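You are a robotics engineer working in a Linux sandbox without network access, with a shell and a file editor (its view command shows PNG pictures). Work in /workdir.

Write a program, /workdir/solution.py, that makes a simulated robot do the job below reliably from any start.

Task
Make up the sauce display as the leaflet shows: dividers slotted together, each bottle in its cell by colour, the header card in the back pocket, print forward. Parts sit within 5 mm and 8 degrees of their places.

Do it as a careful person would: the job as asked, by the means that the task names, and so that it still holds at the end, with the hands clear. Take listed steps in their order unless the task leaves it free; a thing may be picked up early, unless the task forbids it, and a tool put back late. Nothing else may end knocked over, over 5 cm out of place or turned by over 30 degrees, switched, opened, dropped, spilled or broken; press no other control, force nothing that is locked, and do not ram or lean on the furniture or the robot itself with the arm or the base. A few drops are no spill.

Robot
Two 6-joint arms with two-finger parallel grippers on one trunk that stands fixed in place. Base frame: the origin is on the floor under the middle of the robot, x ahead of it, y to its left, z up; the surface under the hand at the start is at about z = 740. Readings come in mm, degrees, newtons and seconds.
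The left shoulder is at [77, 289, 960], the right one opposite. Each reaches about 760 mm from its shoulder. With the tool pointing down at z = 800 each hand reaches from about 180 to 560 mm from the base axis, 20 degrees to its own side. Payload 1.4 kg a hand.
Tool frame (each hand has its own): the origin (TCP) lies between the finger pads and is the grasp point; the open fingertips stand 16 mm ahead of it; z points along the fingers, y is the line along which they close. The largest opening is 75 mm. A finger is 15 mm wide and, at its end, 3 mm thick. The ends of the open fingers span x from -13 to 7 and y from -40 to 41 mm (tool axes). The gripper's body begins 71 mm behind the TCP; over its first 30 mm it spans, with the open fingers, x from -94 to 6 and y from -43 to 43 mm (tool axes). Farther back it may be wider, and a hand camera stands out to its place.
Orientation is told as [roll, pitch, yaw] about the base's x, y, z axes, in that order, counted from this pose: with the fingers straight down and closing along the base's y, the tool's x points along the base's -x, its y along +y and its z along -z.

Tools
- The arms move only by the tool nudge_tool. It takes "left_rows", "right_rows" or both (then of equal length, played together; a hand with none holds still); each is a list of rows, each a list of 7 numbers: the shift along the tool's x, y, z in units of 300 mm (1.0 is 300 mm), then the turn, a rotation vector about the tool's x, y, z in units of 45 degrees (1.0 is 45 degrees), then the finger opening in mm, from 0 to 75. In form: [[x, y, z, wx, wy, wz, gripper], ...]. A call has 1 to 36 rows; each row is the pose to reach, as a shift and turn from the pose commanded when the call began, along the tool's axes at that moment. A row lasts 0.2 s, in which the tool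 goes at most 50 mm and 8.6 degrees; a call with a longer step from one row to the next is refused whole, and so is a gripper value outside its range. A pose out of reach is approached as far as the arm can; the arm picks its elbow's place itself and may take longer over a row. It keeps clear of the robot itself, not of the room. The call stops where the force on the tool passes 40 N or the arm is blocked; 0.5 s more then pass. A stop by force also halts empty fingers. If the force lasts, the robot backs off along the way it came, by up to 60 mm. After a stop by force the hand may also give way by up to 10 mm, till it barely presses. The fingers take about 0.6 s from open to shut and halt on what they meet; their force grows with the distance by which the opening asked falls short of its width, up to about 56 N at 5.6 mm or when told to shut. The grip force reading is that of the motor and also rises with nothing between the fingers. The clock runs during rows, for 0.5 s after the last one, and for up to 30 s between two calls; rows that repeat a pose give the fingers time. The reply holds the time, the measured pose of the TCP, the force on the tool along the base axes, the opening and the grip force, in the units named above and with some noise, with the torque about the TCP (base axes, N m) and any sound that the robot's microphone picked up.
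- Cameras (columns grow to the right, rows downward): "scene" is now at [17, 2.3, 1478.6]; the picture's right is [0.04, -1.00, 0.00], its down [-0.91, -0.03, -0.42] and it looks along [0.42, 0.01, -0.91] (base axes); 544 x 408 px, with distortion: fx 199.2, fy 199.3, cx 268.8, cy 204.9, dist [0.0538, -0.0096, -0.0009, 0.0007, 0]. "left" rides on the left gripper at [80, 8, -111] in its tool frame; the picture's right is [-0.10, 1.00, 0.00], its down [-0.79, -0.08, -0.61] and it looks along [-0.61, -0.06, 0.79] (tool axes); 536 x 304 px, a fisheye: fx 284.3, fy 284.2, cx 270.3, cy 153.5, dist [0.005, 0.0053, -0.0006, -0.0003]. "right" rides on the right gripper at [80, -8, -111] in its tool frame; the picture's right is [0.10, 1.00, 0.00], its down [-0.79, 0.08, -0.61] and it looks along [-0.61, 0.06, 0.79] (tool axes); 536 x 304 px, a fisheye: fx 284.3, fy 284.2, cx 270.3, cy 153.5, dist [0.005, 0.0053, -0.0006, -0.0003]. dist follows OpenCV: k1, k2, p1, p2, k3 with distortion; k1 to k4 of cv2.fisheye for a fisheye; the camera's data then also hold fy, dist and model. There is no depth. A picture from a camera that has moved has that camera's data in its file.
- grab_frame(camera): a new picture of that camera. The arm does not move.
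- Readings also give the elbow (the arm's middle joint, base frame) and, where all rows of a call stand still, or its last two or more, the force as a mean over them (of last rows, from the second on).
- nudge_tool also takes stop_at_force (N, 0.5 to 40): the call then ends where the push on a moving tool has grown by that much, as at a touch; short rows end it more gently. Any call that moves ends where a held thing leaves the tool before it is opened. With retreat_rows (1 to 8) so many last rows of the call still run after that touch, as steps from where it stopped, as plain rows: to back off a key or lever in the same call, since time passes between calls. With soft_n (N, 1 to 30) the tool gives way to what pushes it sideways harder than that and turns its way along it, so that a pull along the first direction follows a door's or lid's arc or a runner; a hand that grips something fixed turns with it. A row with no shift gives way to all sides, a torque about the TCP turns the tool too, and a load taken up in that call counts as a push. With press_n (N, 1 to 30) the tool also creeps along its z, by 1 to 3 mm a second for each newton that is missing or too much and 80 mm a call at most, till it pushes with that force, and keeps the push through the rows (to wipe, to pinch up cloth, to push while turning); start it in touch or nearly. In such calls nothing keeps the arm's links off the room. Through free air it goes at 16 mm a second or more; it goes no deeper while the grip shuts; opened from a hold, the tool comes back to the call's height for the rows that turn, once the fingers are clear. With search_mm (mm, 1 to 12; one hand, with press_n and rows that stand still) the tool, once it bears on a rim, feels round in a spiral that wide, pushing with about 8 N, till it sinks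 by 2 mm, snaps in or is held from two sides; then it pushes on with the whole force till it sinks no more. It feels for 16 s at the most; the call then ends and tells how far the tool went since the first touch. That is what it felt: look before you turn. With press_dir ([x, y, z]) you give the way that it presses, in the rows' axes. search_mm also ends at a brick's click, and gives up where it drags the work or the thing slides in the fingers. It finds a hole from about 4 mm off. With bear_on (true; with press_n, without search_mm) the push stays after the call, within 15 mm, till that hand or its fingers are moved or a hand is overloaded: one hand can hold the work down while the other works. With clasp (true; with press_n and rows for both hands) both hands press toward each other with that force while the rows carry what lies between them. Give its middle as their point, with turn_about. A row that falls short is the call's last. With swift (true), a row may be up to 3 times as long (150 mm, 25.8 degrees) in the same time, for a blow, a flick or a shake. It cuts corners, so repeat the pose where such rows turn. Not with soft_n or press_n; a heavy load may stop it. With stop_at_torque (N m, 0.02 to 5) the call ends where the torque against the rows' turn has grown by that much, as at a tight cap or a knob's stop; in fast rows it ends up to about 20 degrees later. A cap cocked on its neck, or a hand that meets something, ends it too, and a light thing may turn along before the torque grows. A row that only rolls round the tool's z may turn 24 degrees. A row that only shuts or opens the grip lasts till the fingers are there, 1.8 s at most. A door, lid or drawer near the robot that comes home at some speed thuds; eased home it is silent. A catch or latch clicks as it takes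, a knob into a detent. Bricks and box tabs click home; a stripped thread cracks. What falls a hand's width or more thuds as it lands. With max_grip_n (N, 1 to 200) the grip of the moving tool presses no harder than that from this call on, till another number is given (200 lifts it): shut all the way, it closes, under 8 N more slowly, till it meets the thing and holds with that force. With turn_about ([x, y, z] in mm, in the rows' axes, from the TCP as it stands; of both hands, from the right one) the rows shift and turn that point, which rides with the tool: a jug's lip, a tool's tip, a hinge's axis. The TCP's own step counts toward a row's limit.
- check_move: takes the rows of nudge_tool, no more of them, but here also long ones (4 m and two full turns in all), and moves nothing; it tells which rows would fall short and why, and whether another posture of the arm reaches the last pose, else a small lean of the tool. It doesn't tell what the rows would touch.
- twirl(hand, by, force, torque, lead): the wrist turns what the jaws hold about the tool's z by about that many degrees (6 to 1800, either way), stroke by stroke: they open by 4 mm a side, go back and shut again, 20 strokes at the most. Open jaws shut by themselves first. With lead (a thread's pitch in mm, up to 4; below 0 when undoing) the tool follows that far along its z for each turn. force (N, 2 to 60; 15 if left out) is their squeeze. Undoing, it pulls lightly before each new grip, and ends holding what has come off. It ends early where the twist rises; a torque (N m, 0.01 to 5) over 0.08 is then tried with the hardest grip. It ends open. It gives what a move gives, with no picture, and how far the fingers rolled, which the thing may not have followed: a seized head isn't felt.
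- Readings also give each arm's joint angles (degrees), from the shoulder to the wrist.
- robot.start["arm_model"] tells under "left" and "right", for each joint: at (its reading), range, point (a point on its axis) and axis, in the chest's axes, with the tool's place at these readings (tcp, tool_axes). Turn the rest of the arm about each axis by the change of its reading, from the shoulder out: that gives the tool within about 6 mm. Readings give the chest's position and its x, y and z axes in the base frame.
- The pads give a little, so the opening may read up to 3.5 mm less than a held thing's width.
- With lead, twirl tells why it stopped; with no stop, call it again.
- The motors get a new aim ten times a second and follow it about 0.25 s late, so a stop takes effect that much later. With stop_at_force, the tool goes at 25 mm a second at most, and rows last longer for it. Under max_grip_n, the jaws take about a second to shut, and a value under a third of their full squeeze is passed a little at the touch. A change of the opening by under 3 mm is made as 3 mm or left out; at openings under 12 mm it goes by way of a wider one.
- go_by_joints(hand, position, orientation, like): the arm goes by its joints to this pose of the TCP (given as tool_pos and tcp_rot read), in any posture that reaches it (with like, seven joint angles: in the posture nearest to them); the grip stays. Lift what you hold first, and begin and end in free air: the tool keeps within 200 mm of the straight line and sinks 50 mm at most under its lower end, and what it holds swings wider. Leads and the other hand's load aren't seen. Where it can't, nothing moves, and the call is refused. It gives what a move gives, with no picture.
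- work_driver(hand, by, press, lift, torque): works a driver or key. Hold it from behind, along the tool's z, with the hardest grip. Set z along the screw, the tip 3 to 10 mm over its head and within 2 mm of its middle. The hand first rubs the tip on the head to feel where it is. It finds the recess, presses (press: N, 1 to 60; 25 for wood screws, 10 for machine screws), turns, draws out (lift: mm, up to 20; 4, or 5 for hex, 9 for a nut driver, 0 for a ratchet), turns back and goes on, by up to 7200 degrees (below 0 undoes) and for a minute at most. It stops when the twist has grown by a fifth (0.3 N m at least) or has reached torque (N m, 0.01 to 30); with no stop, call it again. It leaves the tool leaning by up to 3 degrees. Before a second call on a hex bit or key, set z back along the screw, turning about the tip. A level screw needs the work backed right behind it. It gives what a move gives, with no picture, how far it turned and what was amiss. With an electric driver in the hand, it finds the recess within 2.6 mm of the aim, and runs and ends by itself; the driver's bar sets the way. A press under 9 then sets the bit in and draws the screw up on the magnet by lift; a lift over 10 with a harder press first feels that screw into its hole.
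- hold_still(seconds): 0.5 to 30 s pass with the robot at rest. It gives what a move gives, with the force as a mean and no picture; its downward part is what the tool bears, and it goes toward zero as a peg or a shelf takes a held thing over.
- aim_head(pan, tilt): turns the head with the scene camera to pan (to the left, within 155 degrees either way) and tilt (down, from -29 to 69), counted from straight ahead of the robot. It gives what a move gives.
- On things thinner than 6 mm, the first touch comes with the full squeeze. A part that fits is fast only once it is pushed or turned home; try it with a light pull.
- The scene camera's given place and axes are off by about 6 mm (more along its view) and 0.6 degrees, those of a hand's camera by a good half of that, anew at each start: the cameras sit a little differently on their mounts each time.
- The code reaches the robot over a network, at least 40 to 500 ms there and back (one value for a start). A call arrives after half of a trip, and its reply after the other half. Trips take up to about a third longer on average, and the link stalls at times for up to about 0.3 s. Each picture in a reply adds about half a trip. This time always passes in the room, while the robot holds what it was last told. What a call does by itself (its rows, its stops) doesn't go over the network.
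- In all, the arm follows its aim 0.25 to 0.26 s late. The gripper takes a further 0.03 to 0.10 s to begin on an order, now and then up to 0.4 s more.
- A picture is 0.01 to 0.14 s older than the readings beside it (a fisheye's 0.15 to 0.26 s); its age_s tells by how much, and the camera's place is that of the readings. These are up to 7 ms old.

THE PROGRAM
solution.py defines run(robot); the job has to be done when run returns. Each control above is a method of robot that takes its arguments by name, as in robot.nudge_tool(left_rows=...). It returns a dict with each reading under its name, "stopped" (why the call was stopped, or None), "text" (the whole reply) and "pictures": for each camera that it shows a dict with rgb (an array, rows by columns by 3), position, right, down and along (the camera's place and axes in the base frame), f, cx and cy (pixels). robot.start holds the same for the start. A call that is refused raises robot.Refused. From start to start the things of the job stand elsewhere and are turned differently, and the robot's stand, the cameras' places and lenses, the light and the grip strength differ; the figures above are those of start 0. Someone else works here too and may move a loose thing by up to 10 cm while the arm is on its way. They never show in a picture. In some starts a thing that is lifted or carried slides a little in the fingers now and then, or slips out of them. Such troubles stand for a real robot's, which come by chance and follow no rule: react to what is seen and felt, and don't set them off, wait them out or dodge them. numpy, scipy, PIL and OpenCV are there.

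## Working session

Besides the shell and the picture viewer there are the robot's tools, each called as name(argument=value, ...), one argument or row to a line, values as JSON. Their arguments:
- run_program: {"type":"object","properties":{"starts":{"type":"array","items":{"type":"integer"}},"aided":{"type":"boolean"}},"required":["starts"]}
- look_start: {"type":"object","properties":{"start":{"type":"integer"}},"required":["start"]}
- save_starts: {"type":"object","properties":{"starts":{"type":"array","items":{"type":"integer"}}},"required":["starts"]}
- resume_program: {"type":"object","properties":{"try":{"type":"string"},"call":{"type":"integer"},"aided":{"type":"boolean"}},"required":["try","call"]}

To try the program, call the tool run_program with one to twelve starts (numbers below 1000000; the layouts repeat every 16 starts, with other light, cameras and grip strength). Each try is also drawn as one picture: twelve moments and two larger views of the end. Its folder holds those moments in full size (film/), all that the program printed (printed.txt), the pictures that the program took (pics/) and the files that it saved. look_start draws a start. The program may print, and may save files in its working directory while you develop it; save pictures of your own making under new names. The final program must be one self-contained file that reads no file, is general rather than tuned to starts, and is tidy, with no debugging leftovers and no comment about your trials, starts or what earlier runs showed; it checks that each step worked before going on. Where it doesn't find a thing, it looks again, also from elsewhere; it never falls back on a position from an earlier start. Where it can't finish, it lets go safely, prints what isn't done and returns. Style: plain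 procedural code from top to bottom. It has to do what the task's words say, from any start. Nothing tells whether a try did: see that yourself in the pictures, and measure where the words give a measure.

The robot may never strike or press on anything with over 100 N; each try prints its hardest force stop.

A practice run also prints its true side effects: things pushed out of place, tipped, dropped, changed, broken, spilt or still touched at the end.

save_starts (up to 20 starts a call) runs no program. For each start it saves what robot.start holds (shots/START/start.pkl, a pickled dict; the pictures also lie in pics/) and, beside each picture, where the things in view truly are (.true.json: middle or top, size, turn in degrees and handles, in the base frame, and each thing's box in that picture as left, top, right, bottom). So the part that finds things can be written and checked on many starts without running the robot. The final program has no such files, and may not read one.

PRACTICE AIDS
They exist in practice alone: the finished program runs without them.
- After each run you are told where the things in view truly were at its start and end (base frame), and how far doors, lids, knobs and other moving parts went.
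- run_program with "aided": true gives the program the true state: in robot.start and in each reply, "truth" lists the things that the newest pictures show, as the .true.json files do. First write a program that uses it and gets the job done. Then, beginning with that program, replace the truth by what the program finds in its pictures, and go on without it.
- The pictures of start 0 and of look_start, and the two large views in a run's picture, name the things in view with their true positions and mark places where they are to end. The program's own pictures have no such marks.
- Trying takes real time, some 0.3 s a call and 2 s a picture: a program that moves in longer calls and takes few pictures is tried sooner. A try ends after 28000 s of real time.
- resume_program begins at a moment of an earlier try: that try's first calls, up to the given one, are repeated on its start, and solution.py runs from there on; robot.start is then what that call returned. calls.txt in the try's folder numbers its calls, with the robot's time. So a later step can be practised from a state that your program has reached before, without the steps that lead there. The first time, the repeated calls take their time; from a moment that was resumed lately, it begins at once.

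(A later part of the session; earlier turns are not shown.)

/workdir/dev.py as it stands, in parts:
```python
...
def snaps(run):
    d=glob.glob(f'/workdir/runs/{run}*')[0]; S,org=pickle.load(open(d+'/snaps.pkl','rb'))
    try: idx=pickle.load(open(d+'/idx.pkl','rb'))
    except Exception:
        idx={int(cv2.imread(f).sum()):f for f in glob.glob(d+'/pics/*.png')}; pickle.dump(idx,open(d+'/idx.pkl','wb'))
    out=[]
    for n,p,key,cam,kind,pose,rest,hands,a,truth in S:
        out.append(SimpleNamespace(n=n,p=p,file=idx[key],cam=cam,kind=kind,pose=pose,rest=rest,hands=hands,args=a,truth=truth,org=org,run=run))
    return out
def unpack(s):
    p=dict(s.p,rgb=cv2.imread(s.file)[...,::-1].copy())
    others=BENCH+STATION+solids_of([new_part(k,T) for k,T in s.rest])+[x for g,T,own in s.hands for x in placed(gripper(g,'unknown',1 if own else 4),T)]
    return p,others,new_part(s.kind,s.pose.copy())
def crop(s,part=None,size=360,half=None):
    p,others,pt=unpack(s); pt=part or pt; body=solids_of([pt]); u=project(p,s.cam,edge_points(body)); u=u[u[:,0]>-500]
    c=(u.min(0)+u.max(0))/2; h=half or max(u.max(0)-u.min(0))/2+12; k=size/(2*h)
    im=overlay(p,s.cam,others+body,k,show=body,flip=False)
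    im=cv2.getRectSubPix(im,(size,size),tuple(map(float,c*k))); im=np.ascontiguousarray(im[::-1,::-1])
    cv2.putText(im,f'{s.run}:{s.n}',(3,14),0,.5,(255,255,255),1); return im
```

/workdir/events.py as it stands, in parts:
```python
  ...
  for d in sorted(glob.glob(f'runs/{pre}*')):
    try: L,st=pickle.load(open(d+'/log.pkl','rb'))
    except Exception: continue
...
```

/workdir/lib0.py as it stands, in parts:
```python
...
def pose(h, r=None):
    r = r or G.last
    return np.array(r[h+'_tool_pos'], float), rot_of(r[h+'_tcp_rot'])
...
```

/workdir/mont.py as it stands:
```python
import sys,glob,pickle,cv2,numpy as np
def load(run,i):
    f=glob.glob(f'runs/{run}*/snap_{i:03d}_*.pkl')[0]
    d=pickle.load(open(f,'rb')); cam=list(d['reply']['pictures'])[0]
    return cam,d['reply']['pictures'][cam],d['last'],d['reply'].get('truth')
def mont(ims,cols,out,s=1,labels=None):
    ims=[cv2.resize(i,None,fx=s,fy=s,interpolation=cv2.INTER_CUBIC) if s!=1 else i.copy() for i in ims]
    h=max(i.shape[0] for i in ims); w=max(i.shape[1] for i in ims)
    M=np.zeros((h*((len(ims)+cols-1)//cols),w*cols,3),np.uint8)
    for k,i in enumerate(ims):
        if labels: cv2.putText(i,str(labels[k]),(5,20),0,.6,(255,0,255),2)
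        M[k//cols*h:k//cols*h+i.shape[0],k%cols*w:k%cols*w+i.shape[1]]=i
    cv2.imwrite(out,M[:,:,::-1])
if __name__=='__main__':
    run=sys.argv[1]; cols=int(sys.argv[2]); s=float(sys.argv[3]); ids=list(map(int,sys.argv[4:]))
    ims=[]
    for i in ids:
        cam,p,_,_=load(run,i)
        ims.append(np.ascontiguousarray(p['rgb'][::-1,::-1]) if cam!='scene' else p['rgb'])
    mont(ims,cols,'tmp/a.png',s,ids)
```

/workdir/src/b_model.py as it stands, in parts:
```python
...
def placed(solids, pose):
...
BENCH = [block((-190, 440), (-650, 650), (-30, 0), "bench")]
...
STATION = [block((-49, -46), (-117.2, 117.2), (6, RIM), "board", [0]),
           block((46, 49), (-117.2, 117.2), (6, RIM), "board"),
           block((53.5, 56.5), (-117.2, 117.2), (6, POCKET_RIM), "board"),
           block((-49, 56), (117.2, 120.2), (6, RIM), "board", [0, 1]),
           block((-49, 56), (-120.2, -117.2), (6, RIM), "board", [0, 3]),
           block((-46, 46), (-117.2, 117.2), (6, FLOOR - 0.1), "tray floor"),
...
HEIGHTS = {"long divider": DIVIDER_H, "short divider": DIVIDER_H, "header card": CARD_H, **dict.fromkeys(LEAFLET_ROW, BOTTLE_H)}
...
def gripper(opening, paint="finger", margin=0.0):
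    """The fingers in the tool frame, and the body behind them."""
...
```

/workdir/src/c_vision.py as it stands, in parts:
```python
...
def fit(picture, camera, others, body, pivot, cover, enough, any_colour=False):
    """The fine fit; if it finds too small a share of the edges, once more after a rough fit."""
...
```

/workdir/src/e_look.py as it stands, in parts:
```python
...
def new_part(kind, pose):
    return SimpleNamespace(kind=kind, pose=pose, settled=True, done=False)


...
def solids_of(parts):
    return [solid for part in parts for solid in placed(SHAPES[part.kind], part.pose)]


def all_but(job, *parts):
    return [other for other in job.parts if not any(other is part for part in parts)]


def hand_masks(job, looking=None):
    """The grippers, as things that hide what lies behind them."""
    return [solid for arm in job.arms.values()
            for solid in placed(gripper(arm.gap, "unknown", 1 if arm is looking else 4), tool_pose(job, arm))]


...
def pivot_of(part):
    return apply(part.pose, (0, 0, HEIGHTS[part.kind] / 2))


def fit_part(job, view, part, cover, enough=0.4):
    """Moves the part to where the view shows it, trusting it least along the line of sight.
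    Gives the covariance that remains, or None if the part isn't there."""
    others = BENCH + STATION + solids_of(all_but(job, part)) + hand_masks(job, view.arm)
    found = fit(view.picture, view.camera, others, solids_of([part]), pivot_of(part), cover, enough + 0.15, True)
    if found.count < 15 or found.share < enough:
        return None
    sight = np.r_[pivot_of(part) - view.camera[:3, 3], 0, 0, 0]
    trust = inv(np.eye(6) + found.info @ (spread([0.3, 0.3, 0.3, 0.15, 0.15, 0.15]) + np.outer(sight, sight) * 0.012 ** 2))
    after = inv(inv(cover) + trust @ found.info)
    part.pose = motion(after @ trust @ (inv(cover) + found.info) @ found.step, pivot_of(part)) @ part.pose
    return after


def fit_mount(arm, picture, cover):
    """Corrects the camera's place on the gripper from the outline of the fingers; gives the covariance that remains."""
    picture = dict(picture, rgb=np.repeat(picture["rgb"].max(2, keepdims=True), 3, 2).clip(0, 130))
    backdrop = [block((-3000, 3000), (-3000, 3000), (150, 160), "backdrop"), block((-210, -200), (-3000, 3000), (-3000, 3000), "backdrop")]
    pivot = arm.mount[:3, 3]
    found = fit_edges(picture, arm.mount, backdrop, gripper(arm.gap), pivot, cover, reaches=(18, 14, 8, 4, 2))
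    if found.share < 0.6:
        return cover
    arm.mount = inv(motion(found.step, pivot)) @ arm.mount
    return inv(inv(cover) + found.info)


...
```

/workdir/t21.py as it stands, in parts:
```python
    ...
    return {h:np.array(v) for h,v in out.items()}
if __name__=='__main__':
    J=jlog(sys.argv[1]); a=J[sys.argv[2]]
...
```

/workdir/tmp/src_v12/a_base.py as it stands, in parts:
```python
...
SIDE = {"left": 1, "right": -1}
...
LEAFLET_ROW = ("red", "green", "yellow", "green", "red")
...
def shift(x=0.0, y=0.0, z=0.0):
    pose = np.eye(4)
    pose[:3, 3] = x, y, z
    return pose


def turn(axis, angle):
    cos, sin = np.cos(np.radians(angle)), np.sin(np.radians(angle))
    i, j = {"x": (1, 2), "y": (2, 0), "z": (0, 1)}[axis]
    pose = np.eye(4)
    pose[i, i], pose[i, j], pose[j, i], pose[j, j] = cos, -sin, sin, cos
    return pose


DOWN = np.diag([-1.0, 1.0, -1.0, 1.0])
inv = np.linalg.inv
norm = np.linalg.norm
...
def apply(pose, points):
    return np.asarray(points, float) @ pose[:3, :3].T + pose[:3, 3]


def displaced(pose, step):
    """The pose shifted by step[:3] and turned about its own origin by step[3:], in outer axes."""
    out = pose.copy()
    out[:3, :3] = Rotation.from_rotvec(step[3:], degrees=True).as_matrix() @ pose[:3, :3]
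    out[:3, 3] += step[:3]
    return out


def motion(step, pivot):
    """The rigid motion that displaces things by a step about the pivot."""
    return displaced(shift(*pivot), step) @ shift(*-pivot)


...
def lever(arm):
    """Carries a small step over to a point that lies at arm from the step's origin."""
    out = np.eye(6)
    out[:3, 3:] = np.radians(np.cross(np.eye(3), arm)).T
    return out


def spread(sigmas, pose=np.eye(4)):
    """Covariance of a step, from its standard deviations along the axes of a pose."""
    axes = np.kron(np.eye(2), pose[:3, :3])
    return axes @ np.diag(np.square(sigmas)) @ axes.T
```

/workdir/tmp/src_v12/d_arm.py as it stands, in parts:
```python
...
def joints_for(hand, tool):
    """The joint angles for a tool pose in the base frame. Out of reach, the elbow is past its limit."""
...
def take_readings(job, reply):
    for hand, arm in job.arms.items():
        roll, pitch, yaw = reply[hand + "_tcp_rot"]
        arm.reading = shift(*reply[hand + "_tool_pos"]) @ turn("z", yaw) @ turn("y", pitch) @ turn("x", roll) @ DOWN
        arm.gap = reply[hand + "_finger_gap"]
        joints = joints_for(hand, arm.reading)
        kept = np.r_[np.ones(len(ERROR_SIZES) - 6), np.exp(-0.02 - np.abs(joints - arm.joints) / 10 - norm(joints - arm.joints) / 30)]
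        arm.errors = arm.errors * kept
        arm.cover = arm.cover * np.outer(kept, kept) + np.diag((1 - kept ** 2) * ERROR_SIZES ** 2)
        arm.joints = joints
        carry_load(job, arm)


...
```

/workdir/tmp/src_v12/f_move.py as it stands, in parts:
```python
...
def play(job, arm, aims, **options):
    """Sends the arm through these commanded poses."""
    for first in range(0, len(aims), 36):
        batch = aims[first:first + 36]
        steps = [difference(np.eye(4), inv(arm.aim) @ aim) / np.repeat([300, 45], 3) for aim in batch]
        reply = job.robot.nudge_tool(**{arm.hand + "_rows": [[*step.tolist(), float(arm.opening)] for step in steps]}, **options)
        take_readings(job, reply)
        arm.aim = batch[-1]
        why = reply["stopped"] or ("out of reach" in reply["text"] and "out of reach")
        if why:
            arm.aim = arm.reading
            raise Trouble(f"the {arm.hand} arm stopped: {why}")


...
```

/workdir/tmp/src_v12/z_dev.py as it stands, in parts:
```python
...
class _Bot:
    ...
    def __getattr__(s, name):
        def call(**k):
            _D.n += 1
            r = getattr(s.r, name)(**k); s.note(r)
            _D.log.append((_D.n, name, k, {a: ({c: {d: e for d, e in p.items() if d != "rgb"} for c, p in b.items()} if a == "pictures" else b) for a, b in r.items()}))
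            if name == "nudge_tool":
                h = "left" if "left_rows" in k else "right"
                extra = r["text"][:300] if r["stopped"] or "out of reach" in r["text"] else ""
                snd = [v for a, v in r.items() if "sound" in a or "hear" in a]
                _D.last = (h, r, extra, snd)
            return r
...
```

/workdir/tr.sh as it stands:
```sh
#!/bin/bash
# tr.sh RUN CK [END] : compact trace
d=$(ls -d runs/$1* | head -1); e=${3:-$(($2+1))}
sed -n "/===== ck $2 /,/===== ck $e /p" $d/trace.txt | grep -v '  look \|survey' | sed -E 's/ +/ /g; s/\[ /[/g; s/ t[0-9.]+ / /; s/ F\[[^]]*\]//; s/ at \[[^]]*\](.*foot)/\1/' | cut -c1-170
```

```bash
cd /workdir; for c in 7 8 12; do ./tr.sh 012_start18 $c | awk '/plan/{print} /-- lower/{n++} n==1' | head -12; done; ./tr.sh 012_start24 3 | awk '/plan short/{print} /-- lower/{n++} n>=1' | grep -v "^.....[LR] n[34]" | head -20
```

```text
[343] plan green left cost 0.61 hold [0. 0. 105.] tilt 39 angle 30 skew 0 part [-79.9 417.1 0. ] seat [24.1 45.6 9.5]
[355] -- lower
[357] part green by left n67 sh0.87 step [-0.1 -0.1 -1.9 -0.1 -0.1 0. ] foot [20.8 51.5 96.6] up [0.6 -1. ] est-true [0.5 -0.5 -0.4] tilt 1 yaw 22.0
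[357] part green by right n87 sh0.66 step [-0.1 0.4 0.3 -0. -0.1 -0. ] foot [20.8 51.8 96.9] up [0.6 -1. ] est-true [0.4 -0.1 -0.1] tilt 1 yaw 22.0
[358] L n3 lag [2.3 -3.6 2.8 -0.9 -0.8 -0.4] gap 24.0 foot [23.5 45.9 91.8]
[359] L n3 lag [2.1 -3. 4. -0.9 -0.9 -0.4] gap 24.0 foot [24. 45. 85.1]
[361] part green by left n67 sh0.87 step [0.2 -0.5 -0.7 -0.1 -0.1 0. ] foot [23.9 45. 84.4] up [-0. -0.1] est-true [-0.1 -0.1 0.4] tilt 1 yaw 21.0
[361] part green by right n92 sh0.75 step [0. 0.2 0.1 -0.1 -0.1 -0. ] foot [24. 45. 84.5] up [-0.1 0. ] est-true [-0.2 0.1 0.5] tilt 1 yaw 21.0
[362] L n3 lag [2.1 -3.3 4.1 -0.8 -0.8 -0.4] gap 24.0 foot [24.4 45.7 79. ]
[363] L n3 lag [1.6 -1.5 0.6 -0.2 -0.5 -0. ] gap 24.0 foot [25.1 42.7 77. ]
[364] L n3 lag [1.7 1.1 -4.8 0.5 -0. 0.3] gap 24.0 foot [25. 41.8 76.9]
[365] L n3 lag [1.2 2.9 -10.4 1.2 0.6 0.1] gap 24.0 foot [25.6 42.5 77. ]
[393] plan green right cost 0.63 hold [0. 0. 105.] tilt 46 angle -15 skew 0 part [4.6 -436.9 0. ] seat [24.1 -47.1 9.5]
[405] -- lower
[407] part green by right n53 sh0.79 step [0.3 -0.3 -0. -0.2 -0.2 0. ] foot [23. -52. 96.7] up [0.3 1.1] est-true [-0.7 1.1 -0.3] tilt 1 yaw -55.0
[407] part green by left n69 sh0.62 step [-0.3 -1.1 0.4 -0.7 0.3 0. ] foot [22.5 -53.7 97.1] up [0.5 1.8] est-true [-1. 0. 0.1] tilt 1 yaw -55.0
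[408] R n3 lag [2.8 1.3 9.3 1.1 -1.4 0.3] gap 24.2 foot [21. -46.8 87.4]
[410] part green by right n54 sh0.80 step [0.1 0.4 -0.2 0.1 -0.1 -0. ] foot [20.6 -46.3 86.8] up [0.8 0.2] est-true [0.3 -0.1 0.8] tilt 1 yaw -54.0
[410] part green by left n90 sh0.83 step [-0.1 -0.7 0.1 -0.6 0.2 0. ] foot [20.3 -47.2 86.8] up [1. 0.6] est-true [0.2 -0.6 0.8] tilt 1 yaw -54.0
[411] R n3 lag [3.1 1.2 11. 1.1 -1.4 0.1] gap 24.2 foot [23.9 -46.9 79.8]
[412] R n3 lag [3.2 1. 8. 0.9 -1.1 -0.1] gap 24.2 foot [24.4 -46.6 77.3]
[413] R n3 lag [3. 0.8 3.2 0.4 -0.9 -0.1] gap 24.2 foot [24.6 -46. 76.6]
[414] R n3 lag [2.4 -0.3 -2.5 -0.1 -0.6 -0.1] gap 24.2 foot [25.2 -45.1 76.6]
[415] R n3 lag [2.2 -2.4 -7.6 -0.8 -0.2 -0.3] gap 24.2 foot [25.2 -43.6 76.1]
[561] plan green left cost 1.12 hold [0. 0. 105.] tilt 25 angle -15 skew 0 part [-155.6 230.6 -0. ] seat [-23.4 45.8 9.5]
[573] -- lower
[575] part green by left n90 sh0.59 step [-0.8 -0.4 0.1 -0.3 0.4 0. ] foot [-32.2 48.8 95.9] up [1.4 -0.2] est-true [0.1 0.6 -1.1] tilt 1 yaw -66.0
[575] part green by right n84 sh0.68 step [-0.3 0.1 0. 0. 0. 0. ] foot [-32.5 48.9 96. ] up [1.4 -0.2] est-true [-0.1 0.6 -1.1] tilt 1 yaw -66.0
[576] L n4 lag [4. -1.6 2.3 -0.2 -1.2 0.3] gap 24.2 foot [-21.8 44.6 93.6]
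[577] L n3 lag [4. -2.7 7.2 -0.6 -1.5 0. ] gap 24.2 foot [-24. 47.6 83.4]
[579] part green by left n98 sh0.55 step [-0.4 0. 0.4 -0.1 0.4 -0. ] foot [-24.8 47.5 83.3] up [0.7 -0.3] est-true [-0.1 0.2 -0.7] tilt 0 yaw -66.0
[579] part green by right n87 sh0.74 step [0.1 -0. -0.1 -0. -0.1 -0. ] foot [-24.5 47.4 83.2] up [0.6 -0.3] est-true [0. 0.2 -0.8] tilt 0 yaw -66.0
[580] L n3 lag [4.2 -3.7 8.2 -0.7 -1.4 -0.1] gap 24.2 foot [-23.5 46.8 80.2]
[581] L n3 lag [3.3 -2.7 4.6 -0.4 -0.9 0.1] gap 24.2 foot [-21.7 44.5 78.3]
[582] L n3 lag [1.9 -2.1 0.4 -0.1 -0.4 0.2] gap 24.2 foot [-21. 44.6 77. ]
[583] L n3 lag [0.6 -0.8 -4.8 0.4 0.2 0.2] gap 24.2 foot [-21.1 43.6 76.6]
[145] plan short divider left cost 1.53 hold [0. -30. 59.] tilt 22 angle 180 skew 0 part [95. 250. 6.] seat [0. 71.8 9.5]
[159] -- lower
[161] part short divider by left NO n4 sh0.00 step [0. 0. -0. 0. 0. 0.] foot [2.9 73. 105.6] up [-0.4 0.1] est-true [0.7 0.1 -0.4] tilt 0 yaw -13.0
[161] part short divider by right NO n31 sh0.23 step [0.1 -0. 0.1 0. -0. 0. ] foot [2.9 73. 105.6] up [-0.4 0.1] est-true [0.7 0.1 -0.4] tilt 0 yaw -13.0
[161] part short divider by left NO n4 sh0.00 step [-0. 0. -0. 0. 0. 0.] foot [2.9 73. 105.6] up [-0.4 0.1] est-true [0.7 0.1 -0.4] tilt 0 yaw -13.0
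[161] part short divider by right NO n31 sh0.35 step [-0.2 0. 0. 0.6 2.4 -0. ] foot [2.9 73. 105.6] up [-0.4 0.1] est-true [0.7 0.1 -0.4] tilt 0 yaw -13.0
[162] L n3 lag [-2. -2.2 -1.7 0. 0.3 0.1] gap 2.2 foot [-0.2 73.1 98.1]
[163] L n3 lag [-1.3 -2.4 -2.5 -0.2 0.2 0.2] gap 2.2 foot [-0.9 72.1 93.2]
[164] L n3 lag [-0.4 -0.9 -1.4 0. 0.4 0. ] gap 2.2 foot [-0.7 70.1 86.8]
[166] part short divider by left NO n4 sh0.00 step [-0. 0. -0. 0. 0. -0.] foot [-0.3 71.4 87.3] up [-0.3 0.2] est-true [0.5 -0.5 0.3] tilt 0 yaw -13.0
[166] part short divider by right NO n38 sh0.34 step [-0.3 0. -0.5 0.1 0.4 -0. ] foot [-0.3 71.4 87.3] up [-0.3 0.2] est-true [0.5 -0.5 0.3] tilt 0 yaw -13.0
[166] part short divider by left NO n4 sh0.00 step [-0. 0. -0. 0. 0. 0.] foot [-0.3 71.4 87.3] up [-0.3 0.2] est-true [0.5 -0.5 0.3] tilt 0 yaw -13.0
[166] part short divider by right NO n39 sh0.36 step [-0.3 0.1 -0.6 0.1 0.6 0. ] foot [-0.3 71.4 87.3] up [-0.3 0.2] est-true [0.5 -0.5 0.3] tilt 0 yaw -13.0
[167] L n3 lag [0.4 -1.5 -1.5 0.2 0.2 -0.1] gap 2.2 foot [-1. 72.2 81.8]
[168] L n3 lag [-0.9 -1.1 -3.1 0. 0.2 -0.2] gap 2.2 foot [1.2 71.5 77.8]
[169] L n3 lag [-0.8 -0.4 -3. -0.1 0.2 -0.2] gap 2.2 foot [-0.2 71.2 72.1]
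[170] L n3 lag [-0.2 1. -2.1 0.2 0.1 0.2] gap 2.2 foot [-0.8 69.7 65.6]
[171] L n3 lag [-0.9 1.3 -3.1 0.3 0.2 0.2] gap 2.2 foot [0.8 71.4 61.2]
[172] L n3 lag [-0.9 0.9 -5. 0.3 0.3 0.2] gap 2.2 foot [-0. 72.1 57.6]
[173] L n3 lag [-0.9 0.9 -10.2 0.4 0.4 0.3] gap 2.2 foot [0. 71.7 57.4]
```

```bash
cd /workdir; cat > t29.py <<'E'
from dev import *
def series(run):
    L,st=pickle.load(open(glob.glob(f'runs/{run}*')[0]+'/log.pkl','rb'))
    def rd(r,h):
        a,b,c=r[h+'_tcp_rot']; return shift(*r[h+'_tool_pos'])@turn('z',c)@turn('y',b)@turn('x',a)@DOWN
    aim={h:rd(st,h) for h in SIDE}; out=[]
    for n,name,k,r in L:
        if name!='nudge_tool': continue
        h='left' if 'left_rows' in k else 'right'; row=np.array(k[h+'_rows'][-1])
        aim[h]=aim[h]@displaced(np.eye(4),row[:6]*np.repeat([300,45],3))
        if r['stopped']: aim[h]=rd(r,h)
        out.append((n,h,len(k[h+'_rows']),row[6],r[h+'_finger_gap'],joints_for(h,aim[h]),joints_for(h,rd(r,h))))
    return out
if __name__=='__main__':
    S=series(sys.argv[1]); prev={}
    for n,h,rows,op,gap,c,q in S:
        if h in prev and int(sys.argv[2])<=n<=int(sys.argv[3]): print(n,h[0],rows,'dcmd',c-prev[h][0],'dq',q-prev[h][1],'e',c-q)
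        prev[h]=c,q
E
python3 t29.py 012_start18 354 384; python3 t29.py 012_start18 404 416
```

```text
354 l 10 dcmd [ -0.08  -6.87 -32.82  41.32   0.03  -0.02] dq [  0.03  -7.11 -32.97  41.92   0.08   0.14] e [-0.03 -0.76 -0.34 -0.74 -0.08 -0.14]
355 l 23 dcmd [-39.91  36.2  -30.89   8.54 -37.47  56.3 ] dq [-39.83  35.51 -30.99   8.37 -36.92  56.05] e [-0.1  -0.07 -0.24 -0.57 -0.63  0.11]
358 l 3 dcmd [-0.15  0.06  1.55 -2.47 -0.83 -0.04] dq [-0.15  0.11  1.3  -2.12 -0.79  0.01] e [-0.1  -0.13  0.01 -0.92 -0.67  0.06]
359 l 3 dcmd [-0.01 -0.08  1.42 -1.5  -0.02 -0.04] dq [-0.05  0.09  1.41 -1.6  -0.06 -0.09] e [-0.06 -0.29  0.03 -0.82 -0.63  0.11]
362 l 3 dcmd [ 0.07  0.18  0.9  -0.95 -0.02  0.03] dq [ 0.09  0.07  1.14 -1.16 -0.04  0.1 ] e [-0.09 -0.18 -0.21 -0.6  -0.62  0.04]
363 l 3 dcmd [-0.03  0.16  0.95 -1.01  0.03 -0.07] dq [-0.03  0.01  0.65 -0.98 -0.56  0.05] e [-0.09 -0.03  0.08 -0.63 -0.03 -0.08]
364 l 3 dcmd [-0.01  0.19  0.68 -0.45  0.6  -0.12] dq [-0.11 -0.3   0.6  -0.56  0.07 -0.15] e [ 0.02  0.46  0.17 -0.53  0.5  -0.05]
365 l 3 dcmd [0.11 0.51 0.08 0.09 0.54 0.02] dq [ 0.08 -0.27  0.54 -0.61  0.13 -0.42] e [ 0.04  1.25 -0.29  0.17  0.91  0.4 ]
366 l 6 dcmd [-0.04 -1.03 -6.81  6.7  -0.91 -0.4 ] dq [-0.03  0.28 -6.54  7.17  0.49 -0.11] e [ 0.03 -0.05 -0.56 -0.3  -0.49  0.11]
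367 l 3 dcmd [ 0.05  0.65 -0.32  0.71  0.43  0.5 ] dq [ 0.16  0.21 -0.1   0.66  0.08  0.43] e [-0.08  0.39 -0.79 -0.24 -0.14  0.17]
370 l 3 dcmd [ 0.08  0.23  1.07 -1.96 -0.18  0.14] dq [-0.08  0.58  0.5  -1.49  0.06  0.04] e [ 0.09  0.04 -0.21 -0.71 -0.39  0.28]
371 l 3 dcmd [ 0.15 -0.4   2.06 -1.9  -0.24  0.1 ] dq [ 0.11  0.01  1.62 -1.62 -0.15  0.02] e [ 0.13 -0.37  0.23 -0.99 -0.48  0.35]
374 l 3 dcmd [ 0.1  -0.19  1.62 -1.52 -0.1   0.1 ] dq [ 0.06  0.03  0.89 -1.16 -0.08  0.01] e [ 0.16 -0.59  0.95 -1.35 -0.5   0.44]
375 l 3 dcmd [ 0.03 -0.21  0.77 -0.41 -0.01  0.1 ] dq [ 0.06 -0.12  1.7  -1.13 -0.07  0.27] e [ 0.13 -0.67  0.02 -0.63 -0.44  0.26]
376 l 3 dcmd [-0.05 -0.03  1.36 -1.63  0.07 -0.18] dq [-0.06  0.09  0.65 -1.14  0.05  0.06] e [ 0.14 -0.79  0.73 -1.12 -0.41  0.02]
377 l 3 dcmd [-0.01 -0.05  1.31 -1.15  0.03 -0.24] dq [ 0.07  0.04  1.78 -1.3  -0.   -0.08] e [ 0.06 -0.88  0.26 -0.97 -0.38 -0.14]
378 l 3 dcmd [-0.09  0.08  1.22 -1.71  0.03 -0.16] dq [-0.12 -0.03  1.09 -1.63  0.04 -0.15] e [ 0.1  -0.76  0.39 -1.04 -0.39 -0.15]
379 l 3 dcmd [ 0.02  0.22  0.83 -0.89 -0.01 -0.01] dq [ 0.02  0.03  1.18 -1.12 -0.07  0.06] e [ 0.1  -0.58  0.03 -0.81 -0.33 -0.23]
380 l 3 dcmd [-0.    0.16  0.98 -1.14  0.   -0.01] dq [ 0.05 -0.02  0.96 -1.2   0.07 -0.02] e [ 0.05 -0.39  0.05 -0.75 -0.39 -0.21]
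381 l 3 dcmd [-0.    0.19  0.94 -1.13  0.   -0.01] dq [ 0.02 -0.01  0.95 -0.93 -0.01  0.02] e [ 0.03 -0.19  0.04 -0.94 -0.38 -0.24]
382 l 3 dcmd [-0.    0.22  0.89 -1.11  0.   -0.01] dq [-0.02 -0.02  1.25 -1.41 -0.   -0.1 ] e [ 0.04  0.04 -0.32 -0.65 -0.38 -0.14]
383 l 4 dcmd [-0.01  0.41  1.38 -1.78  0.   -0.01] dq [-0.05  0.29  1.37 -1.86  0.02  0.09] e [ 0.09  0.16 -0.32 -0.56 -0.4  -0.24]
384 l 4 dcmd [-0.01  0.47  1.28 -1.74  0.   -0.01] dq [-0.04  0.43  1.16 -1.53 -0.05  0.  ] e [ 0.12  0.19 -0.21 -0.78 -0.34 -0.25]
404 r 21 dcmd [ 35.78  10.68 -43.08  43.76  37.25 -41.79] dq [ 35.71   9.67 -42.32  42.87  36.55 -41.43] e [ 0.05  0.07 -0.9  -0.24  0.75 -0.33]
405 r 4 dcmd [ -0.    13.89 -16.04   2.15   0.    -0.  ] dq [  0.14  14.17 -16.58   2.18  -0.09   0.01] e [-0.09 -0.21 -0.36 -0.27  0.84 -0.35]
408 r 3 dcmd [-0.15 -0.56  3.09 -3.84  1.58  0.15] dq [-0.09  0.16  2.47 -3.04  1.87 -0.05] e [-0.15 -0.93  0.26 -1.08  0.55 -0.15]
411 r 3 dcmd [-0.2  -0.88  3.32 -3.74 -0.02  0.32] dq [-0.2  -0.86  3.65 -4.04  0.12  0.11] e [-0.15 -0.96 -0.07 -0.78  0.41  0.05]
412 r 3 dcmd [ 0.01  0.11  1.05 -1.2  -0.15  0.19] dq [-0.02 -0.17  1.   -1.1   0.03  0.08] e [-0.12 -0.67 -0.01 -0.88  0.23  0.16]
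413 r 3 dcmd [ 0.03  0.36  0.5  -0.61 -0.18  0.11] dq [-0.05  0.02  0.23 -0.44  0.13  0.27] e [-0.05 -0.34  0.25 -1.04 -0.07  0.  ]
414 r 3 dcmd [ 0.07  0.37  0.37 -0.3  -0.29 -0.17] dq [ 0.06  0.03 -0.01 -0.19 -0.02  0.01] e [-0.04 -0.01  0.63 -1.15 -0.35 -0.18]
415 r 3 dcmd [ 0.01  0.35  0.34 -0.09 -0.28 -0.17] dq [ 0.05 -0.13  0.51 -0.66  0.19  0.07] e [-0.09  0.47  0.47 -0.58 -0.82 -0.42]
416 r 3 dcmd [-0.04  0.5  -0.08  0.46 -0.47 -0.23] dq [-0.02  0.09 -0.13  0.15 -0.05 -0.08] e [-0.11  0.88  0.51 -0.27 -1.24 -0.57]
```

```bash
cd /workdir; python3 - <<'E'
p='src/e_look.py'; s=open(p).read()
a=s.index("def fit_part("); b=s.index("def fit_mount(")
s=s[:a]+'''def fit_part(job, view, part, cover):
    """Moves the part to where the view shows it, trusting it least along the line of sight.
    Gives the fit, with whether it is sure and the covariance that remains."""
    others = BENCH + STATION + solids_of(all_but(job, part)) + hand_masks(job, view.arm)
    found = fit(view.picture, view.camera, others, solids_of([part]), pivot_of(part), cover, 0.6, True)
    found.sure, found.cover = found.count >= 15 and found.share > 0.45, cover
    if found.sure:
        sight = np.r_[pivot_of(part) - view.camera[:3, 3], 0, 0, 0]
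        trust = inv(np.eye(6) + found.info @ (spread([0.3, 0.3, 0.3, 0.15, 0.15, 0.15]) + np.outer(sight, sight) * 0.012 ** 2))
        found.cover = inv(inv(cover) + trust @ found.info)
        part.pose = motion(found.cover @ trust @ (inv(cover) + found.info) @ found.step, pivot_of(part)) @ part.pose
    return found


def locate(job, views, part, guesses):
    """Fits the part to all the views, from one guess (a pose and its covariance) after the other
    until one fits well. True if it was seen; if not, it stays where it was thought to be."""
    best_share, best_pose = 0, part.pose
    for part.pose, cover in guesses:
        fits = []
        for view in views:
            fits.append(fit_part(job, view, part, fits[-1].cover if fits else cover))
        share = np.average([f.share for f in fits], weights=[f.count + 0.1 for f in fits])
        if any(f.sure for f in fits) and share > best_share + 0.05:
            best_share, best_pose = share, part.pose
        if best_share > 0.7:
            break
    part.pose = best_pose
    return best_share > 0


'''+s[b:]
open(p,'w').write(s)
E
cat > t30.py <<'E'
from dev import *
import dev
from multiprocessing import Pool
from itertools import groupby
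def true_pose(s):
    c=[t for t in s.truth if t['name'].startswith(s.kind)]
    pv=apply(s.pose,(0,0,HEIGHTS[s.kind]/2)); t=min(c,key=lambda t:norm(t['centre']-s.org-pv)); return np.array(t['centre'])-s.org,t['tilt']
def one(G):
    s=G[0]; views=[]
    for g in G[:2]:
        p,others,pt=unpack(g); views.append(SimpleNamespace(picture=p,camera=g.cam,arm=g.hands))
    dev.hand_masks=lambda job,hands:[x for g,T,own in hands for x in placed(gripper(g,'unknown',1 if own else 4),T)]
    part=new_part(s.kind,s.pose.copy()); job=SimpleNamespace(parts=[part]+[new_part(k,T) for k,T in s.rest])
    tool=[T for g,T,own in s.hands if own][0]; carry=lever(pivot_of(part)-tool[:3,3]); out=[]
    tp,tilt=true_pose(s)
    for vs in (views,views[:1]):
        part.pose=s.pose.copy(); t=time.time()
        gs=[(shift(z=-d)@s.pose,carry@spread([w,0.7,w,0.5,w,0.5],tool)@carry.T+np.eye(6)*.1) for d,w in ((0,1.5),(0,5),(7,4),(14,4),(21,4))]
        ok=locate(job,vs,part,gs); out.append(f'{int(ok)} {pivot_of(part)-tp} {time.time()-t:.1f}s')
    bad=norm(pivot_of(part)-tp)>3.5 or not ok
    return f'{s.run} {s.n} {s.kind[:6]} prior {apply(s.pose,(0,0,HEIGHTS[s.kind]/2))-tp} t{tilt} both {out[0]} own {out[1]}',bad
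Gs=[]
for run in ('012_start17','012_start18','012_start22','012_start24'):
    for n,g in groupby(snaps(run),lambda s:s.n):
        g=list(g)
        if len(g)>1 and g[0].pose[2,3]>30 and g[0].kind in LEAFLET_ROW: Gs.append(g)
R=Pool(2).map(one,Gs); print(len(R))
for r,bad in R:
    if bad or 'start17 4[4-5]' in r or r.startswith(('012_start17 44','012_start17 45')): print(r)
E
python3 t30.py
```

```text
77
012_start17 447 green prior [-2.75 -3.33 19.52] t3 both 1 [-2.54 -3.76 -0.1 ] 1.1s own 0 [-2.75 -3.33 19.52] 0.6s
012_start17 454 green prior [-0.2  -9.65 21.65] t7 both 1 [-1.8  -4.76 -1.13] 1.1s own 0 [-0.2  -9.65 21.65] 0.6s
012_start17 457 green prior [-1.81 -2.28  3.97] t8 both 1 [-1.53 -2.96  0.65] 1.1s own 0 [-1.81 -2.28  3.97] 0.6s
```

```bash
cd /workdir; cat > t31.py <<'E'
from dev import *
import dev
S=snaps('012_start17'); out=[]
for n in (447,454):
    G=[s for s in S if s.n==n][:2]; views=[]; s=G[0]
    for g in G:
        p,others,pt=unpack(g); views.append(SimpleNamespace(picture=p,camera=g.cam,arm=g.hands))
    dev.hand_masks=lambda job,hands:[x for g,T,own in hands for x in placed(gripper(g,'unknown',1 if own else 4),T)]
    part=new_part(s.kind,s.pose.copy()); job=SimpleNamespace(parts=[part]+[new_part(k,T) for k,T in s.rest])
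    tool=[T for g,T,own in s.hands if own][0]; carry=lever(pivot_of(part)-tool[:3,3])
    for d,sg in ((14,[4,.7,4,.5,4,.5]),(21,[4,.7,4,.5,4,.5]),(21,[4,1,4,3,4,3])):
        part.pose=shift(z=-d)@s.pose; cover=carry@spread(sg,tool)@carry.T+np.eye(6)*.1
        for v in views:
            f=fit_part(job,v,part,cover); cover=f.cover; print(n,d,sg,f.count,round(f.share,2),pivot_of(part),np.degrees(part.pose[:2,2]))
    print([np.array(t['centre'])-s.org for t in s.truth if 'green' in t['name'] and t['centre'][2]>830])
    out+=[crop(g,part,400) for g in G]
cv2.imwrite('tmp/a.png',np.hstack(out)[...,::-1])
E
python3 t31.py
```

```text
447 14 [4, 0.7, 4, 0.5, 4, 0.5] 106 0.29 [ 21.25  53.67 140.52] [ 0.75 -0.9 ]
447 14 [4, 0.7, 4, 0.5, 4, 0.5] 118 0.58 [ 21.65  51.88 137.29] [-0.05  1.88]
447 21 [4, 0.7, 4, 0.5, 4, 0.5] 107 0.25 [ 21.25  53.67 133.52] [ 0.75 -0.9 ]
447 21 [4, 0.7, 4, 0.5, 4, 0.5] 115 0.8 [ 21.46  53.24 134.9 ] [-0.52  3.05]
447 21 [4, 1, 4, 3, 4, 3] 95 0.76 [ 23.29  57.61 135.03] [-2.48 -2.49]
447 21 [4, 1, 4, 3, 4, 3] 102 0.72 [ 23.39  57.32 134.86] [-2.57 -2.34]
[array([ 24.,  57., 135.])]
454 14 [4, 0.7, 4, 0.5, 4, 0.5] 117 0.31 [ 21.8   44.35 141.65] [0.48 0.07]
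454 14 [4, 0.7, 4, 0.5, 4, 0.5] 118 0.27 [ 21.8   44.35 141.65] [0.48 0.07]
454 21 [4, 0.7, 4, 0.5, 4, 0.5] 117 0.3 [ 21.8   44.35 134.65] [0.48 0.07]
454 21 [4, 0.7, 4, 0.5, 4, 0.5] 99 0.73 [ 20.2   49.24 132.87] [ 0.89 -1.12]
454 21 [4, 1, 4, 3, 4, 3] 96 0.54 [ 22.93  49.13 132.56] [-1.86 -2.44]
454 21 [4, 1, 4, 3, 4, 3] 100 0.42 [ 22.93  49.13 132.56] [-1.86 -2.44]
[array([ 22.,  54., 134.])]
```

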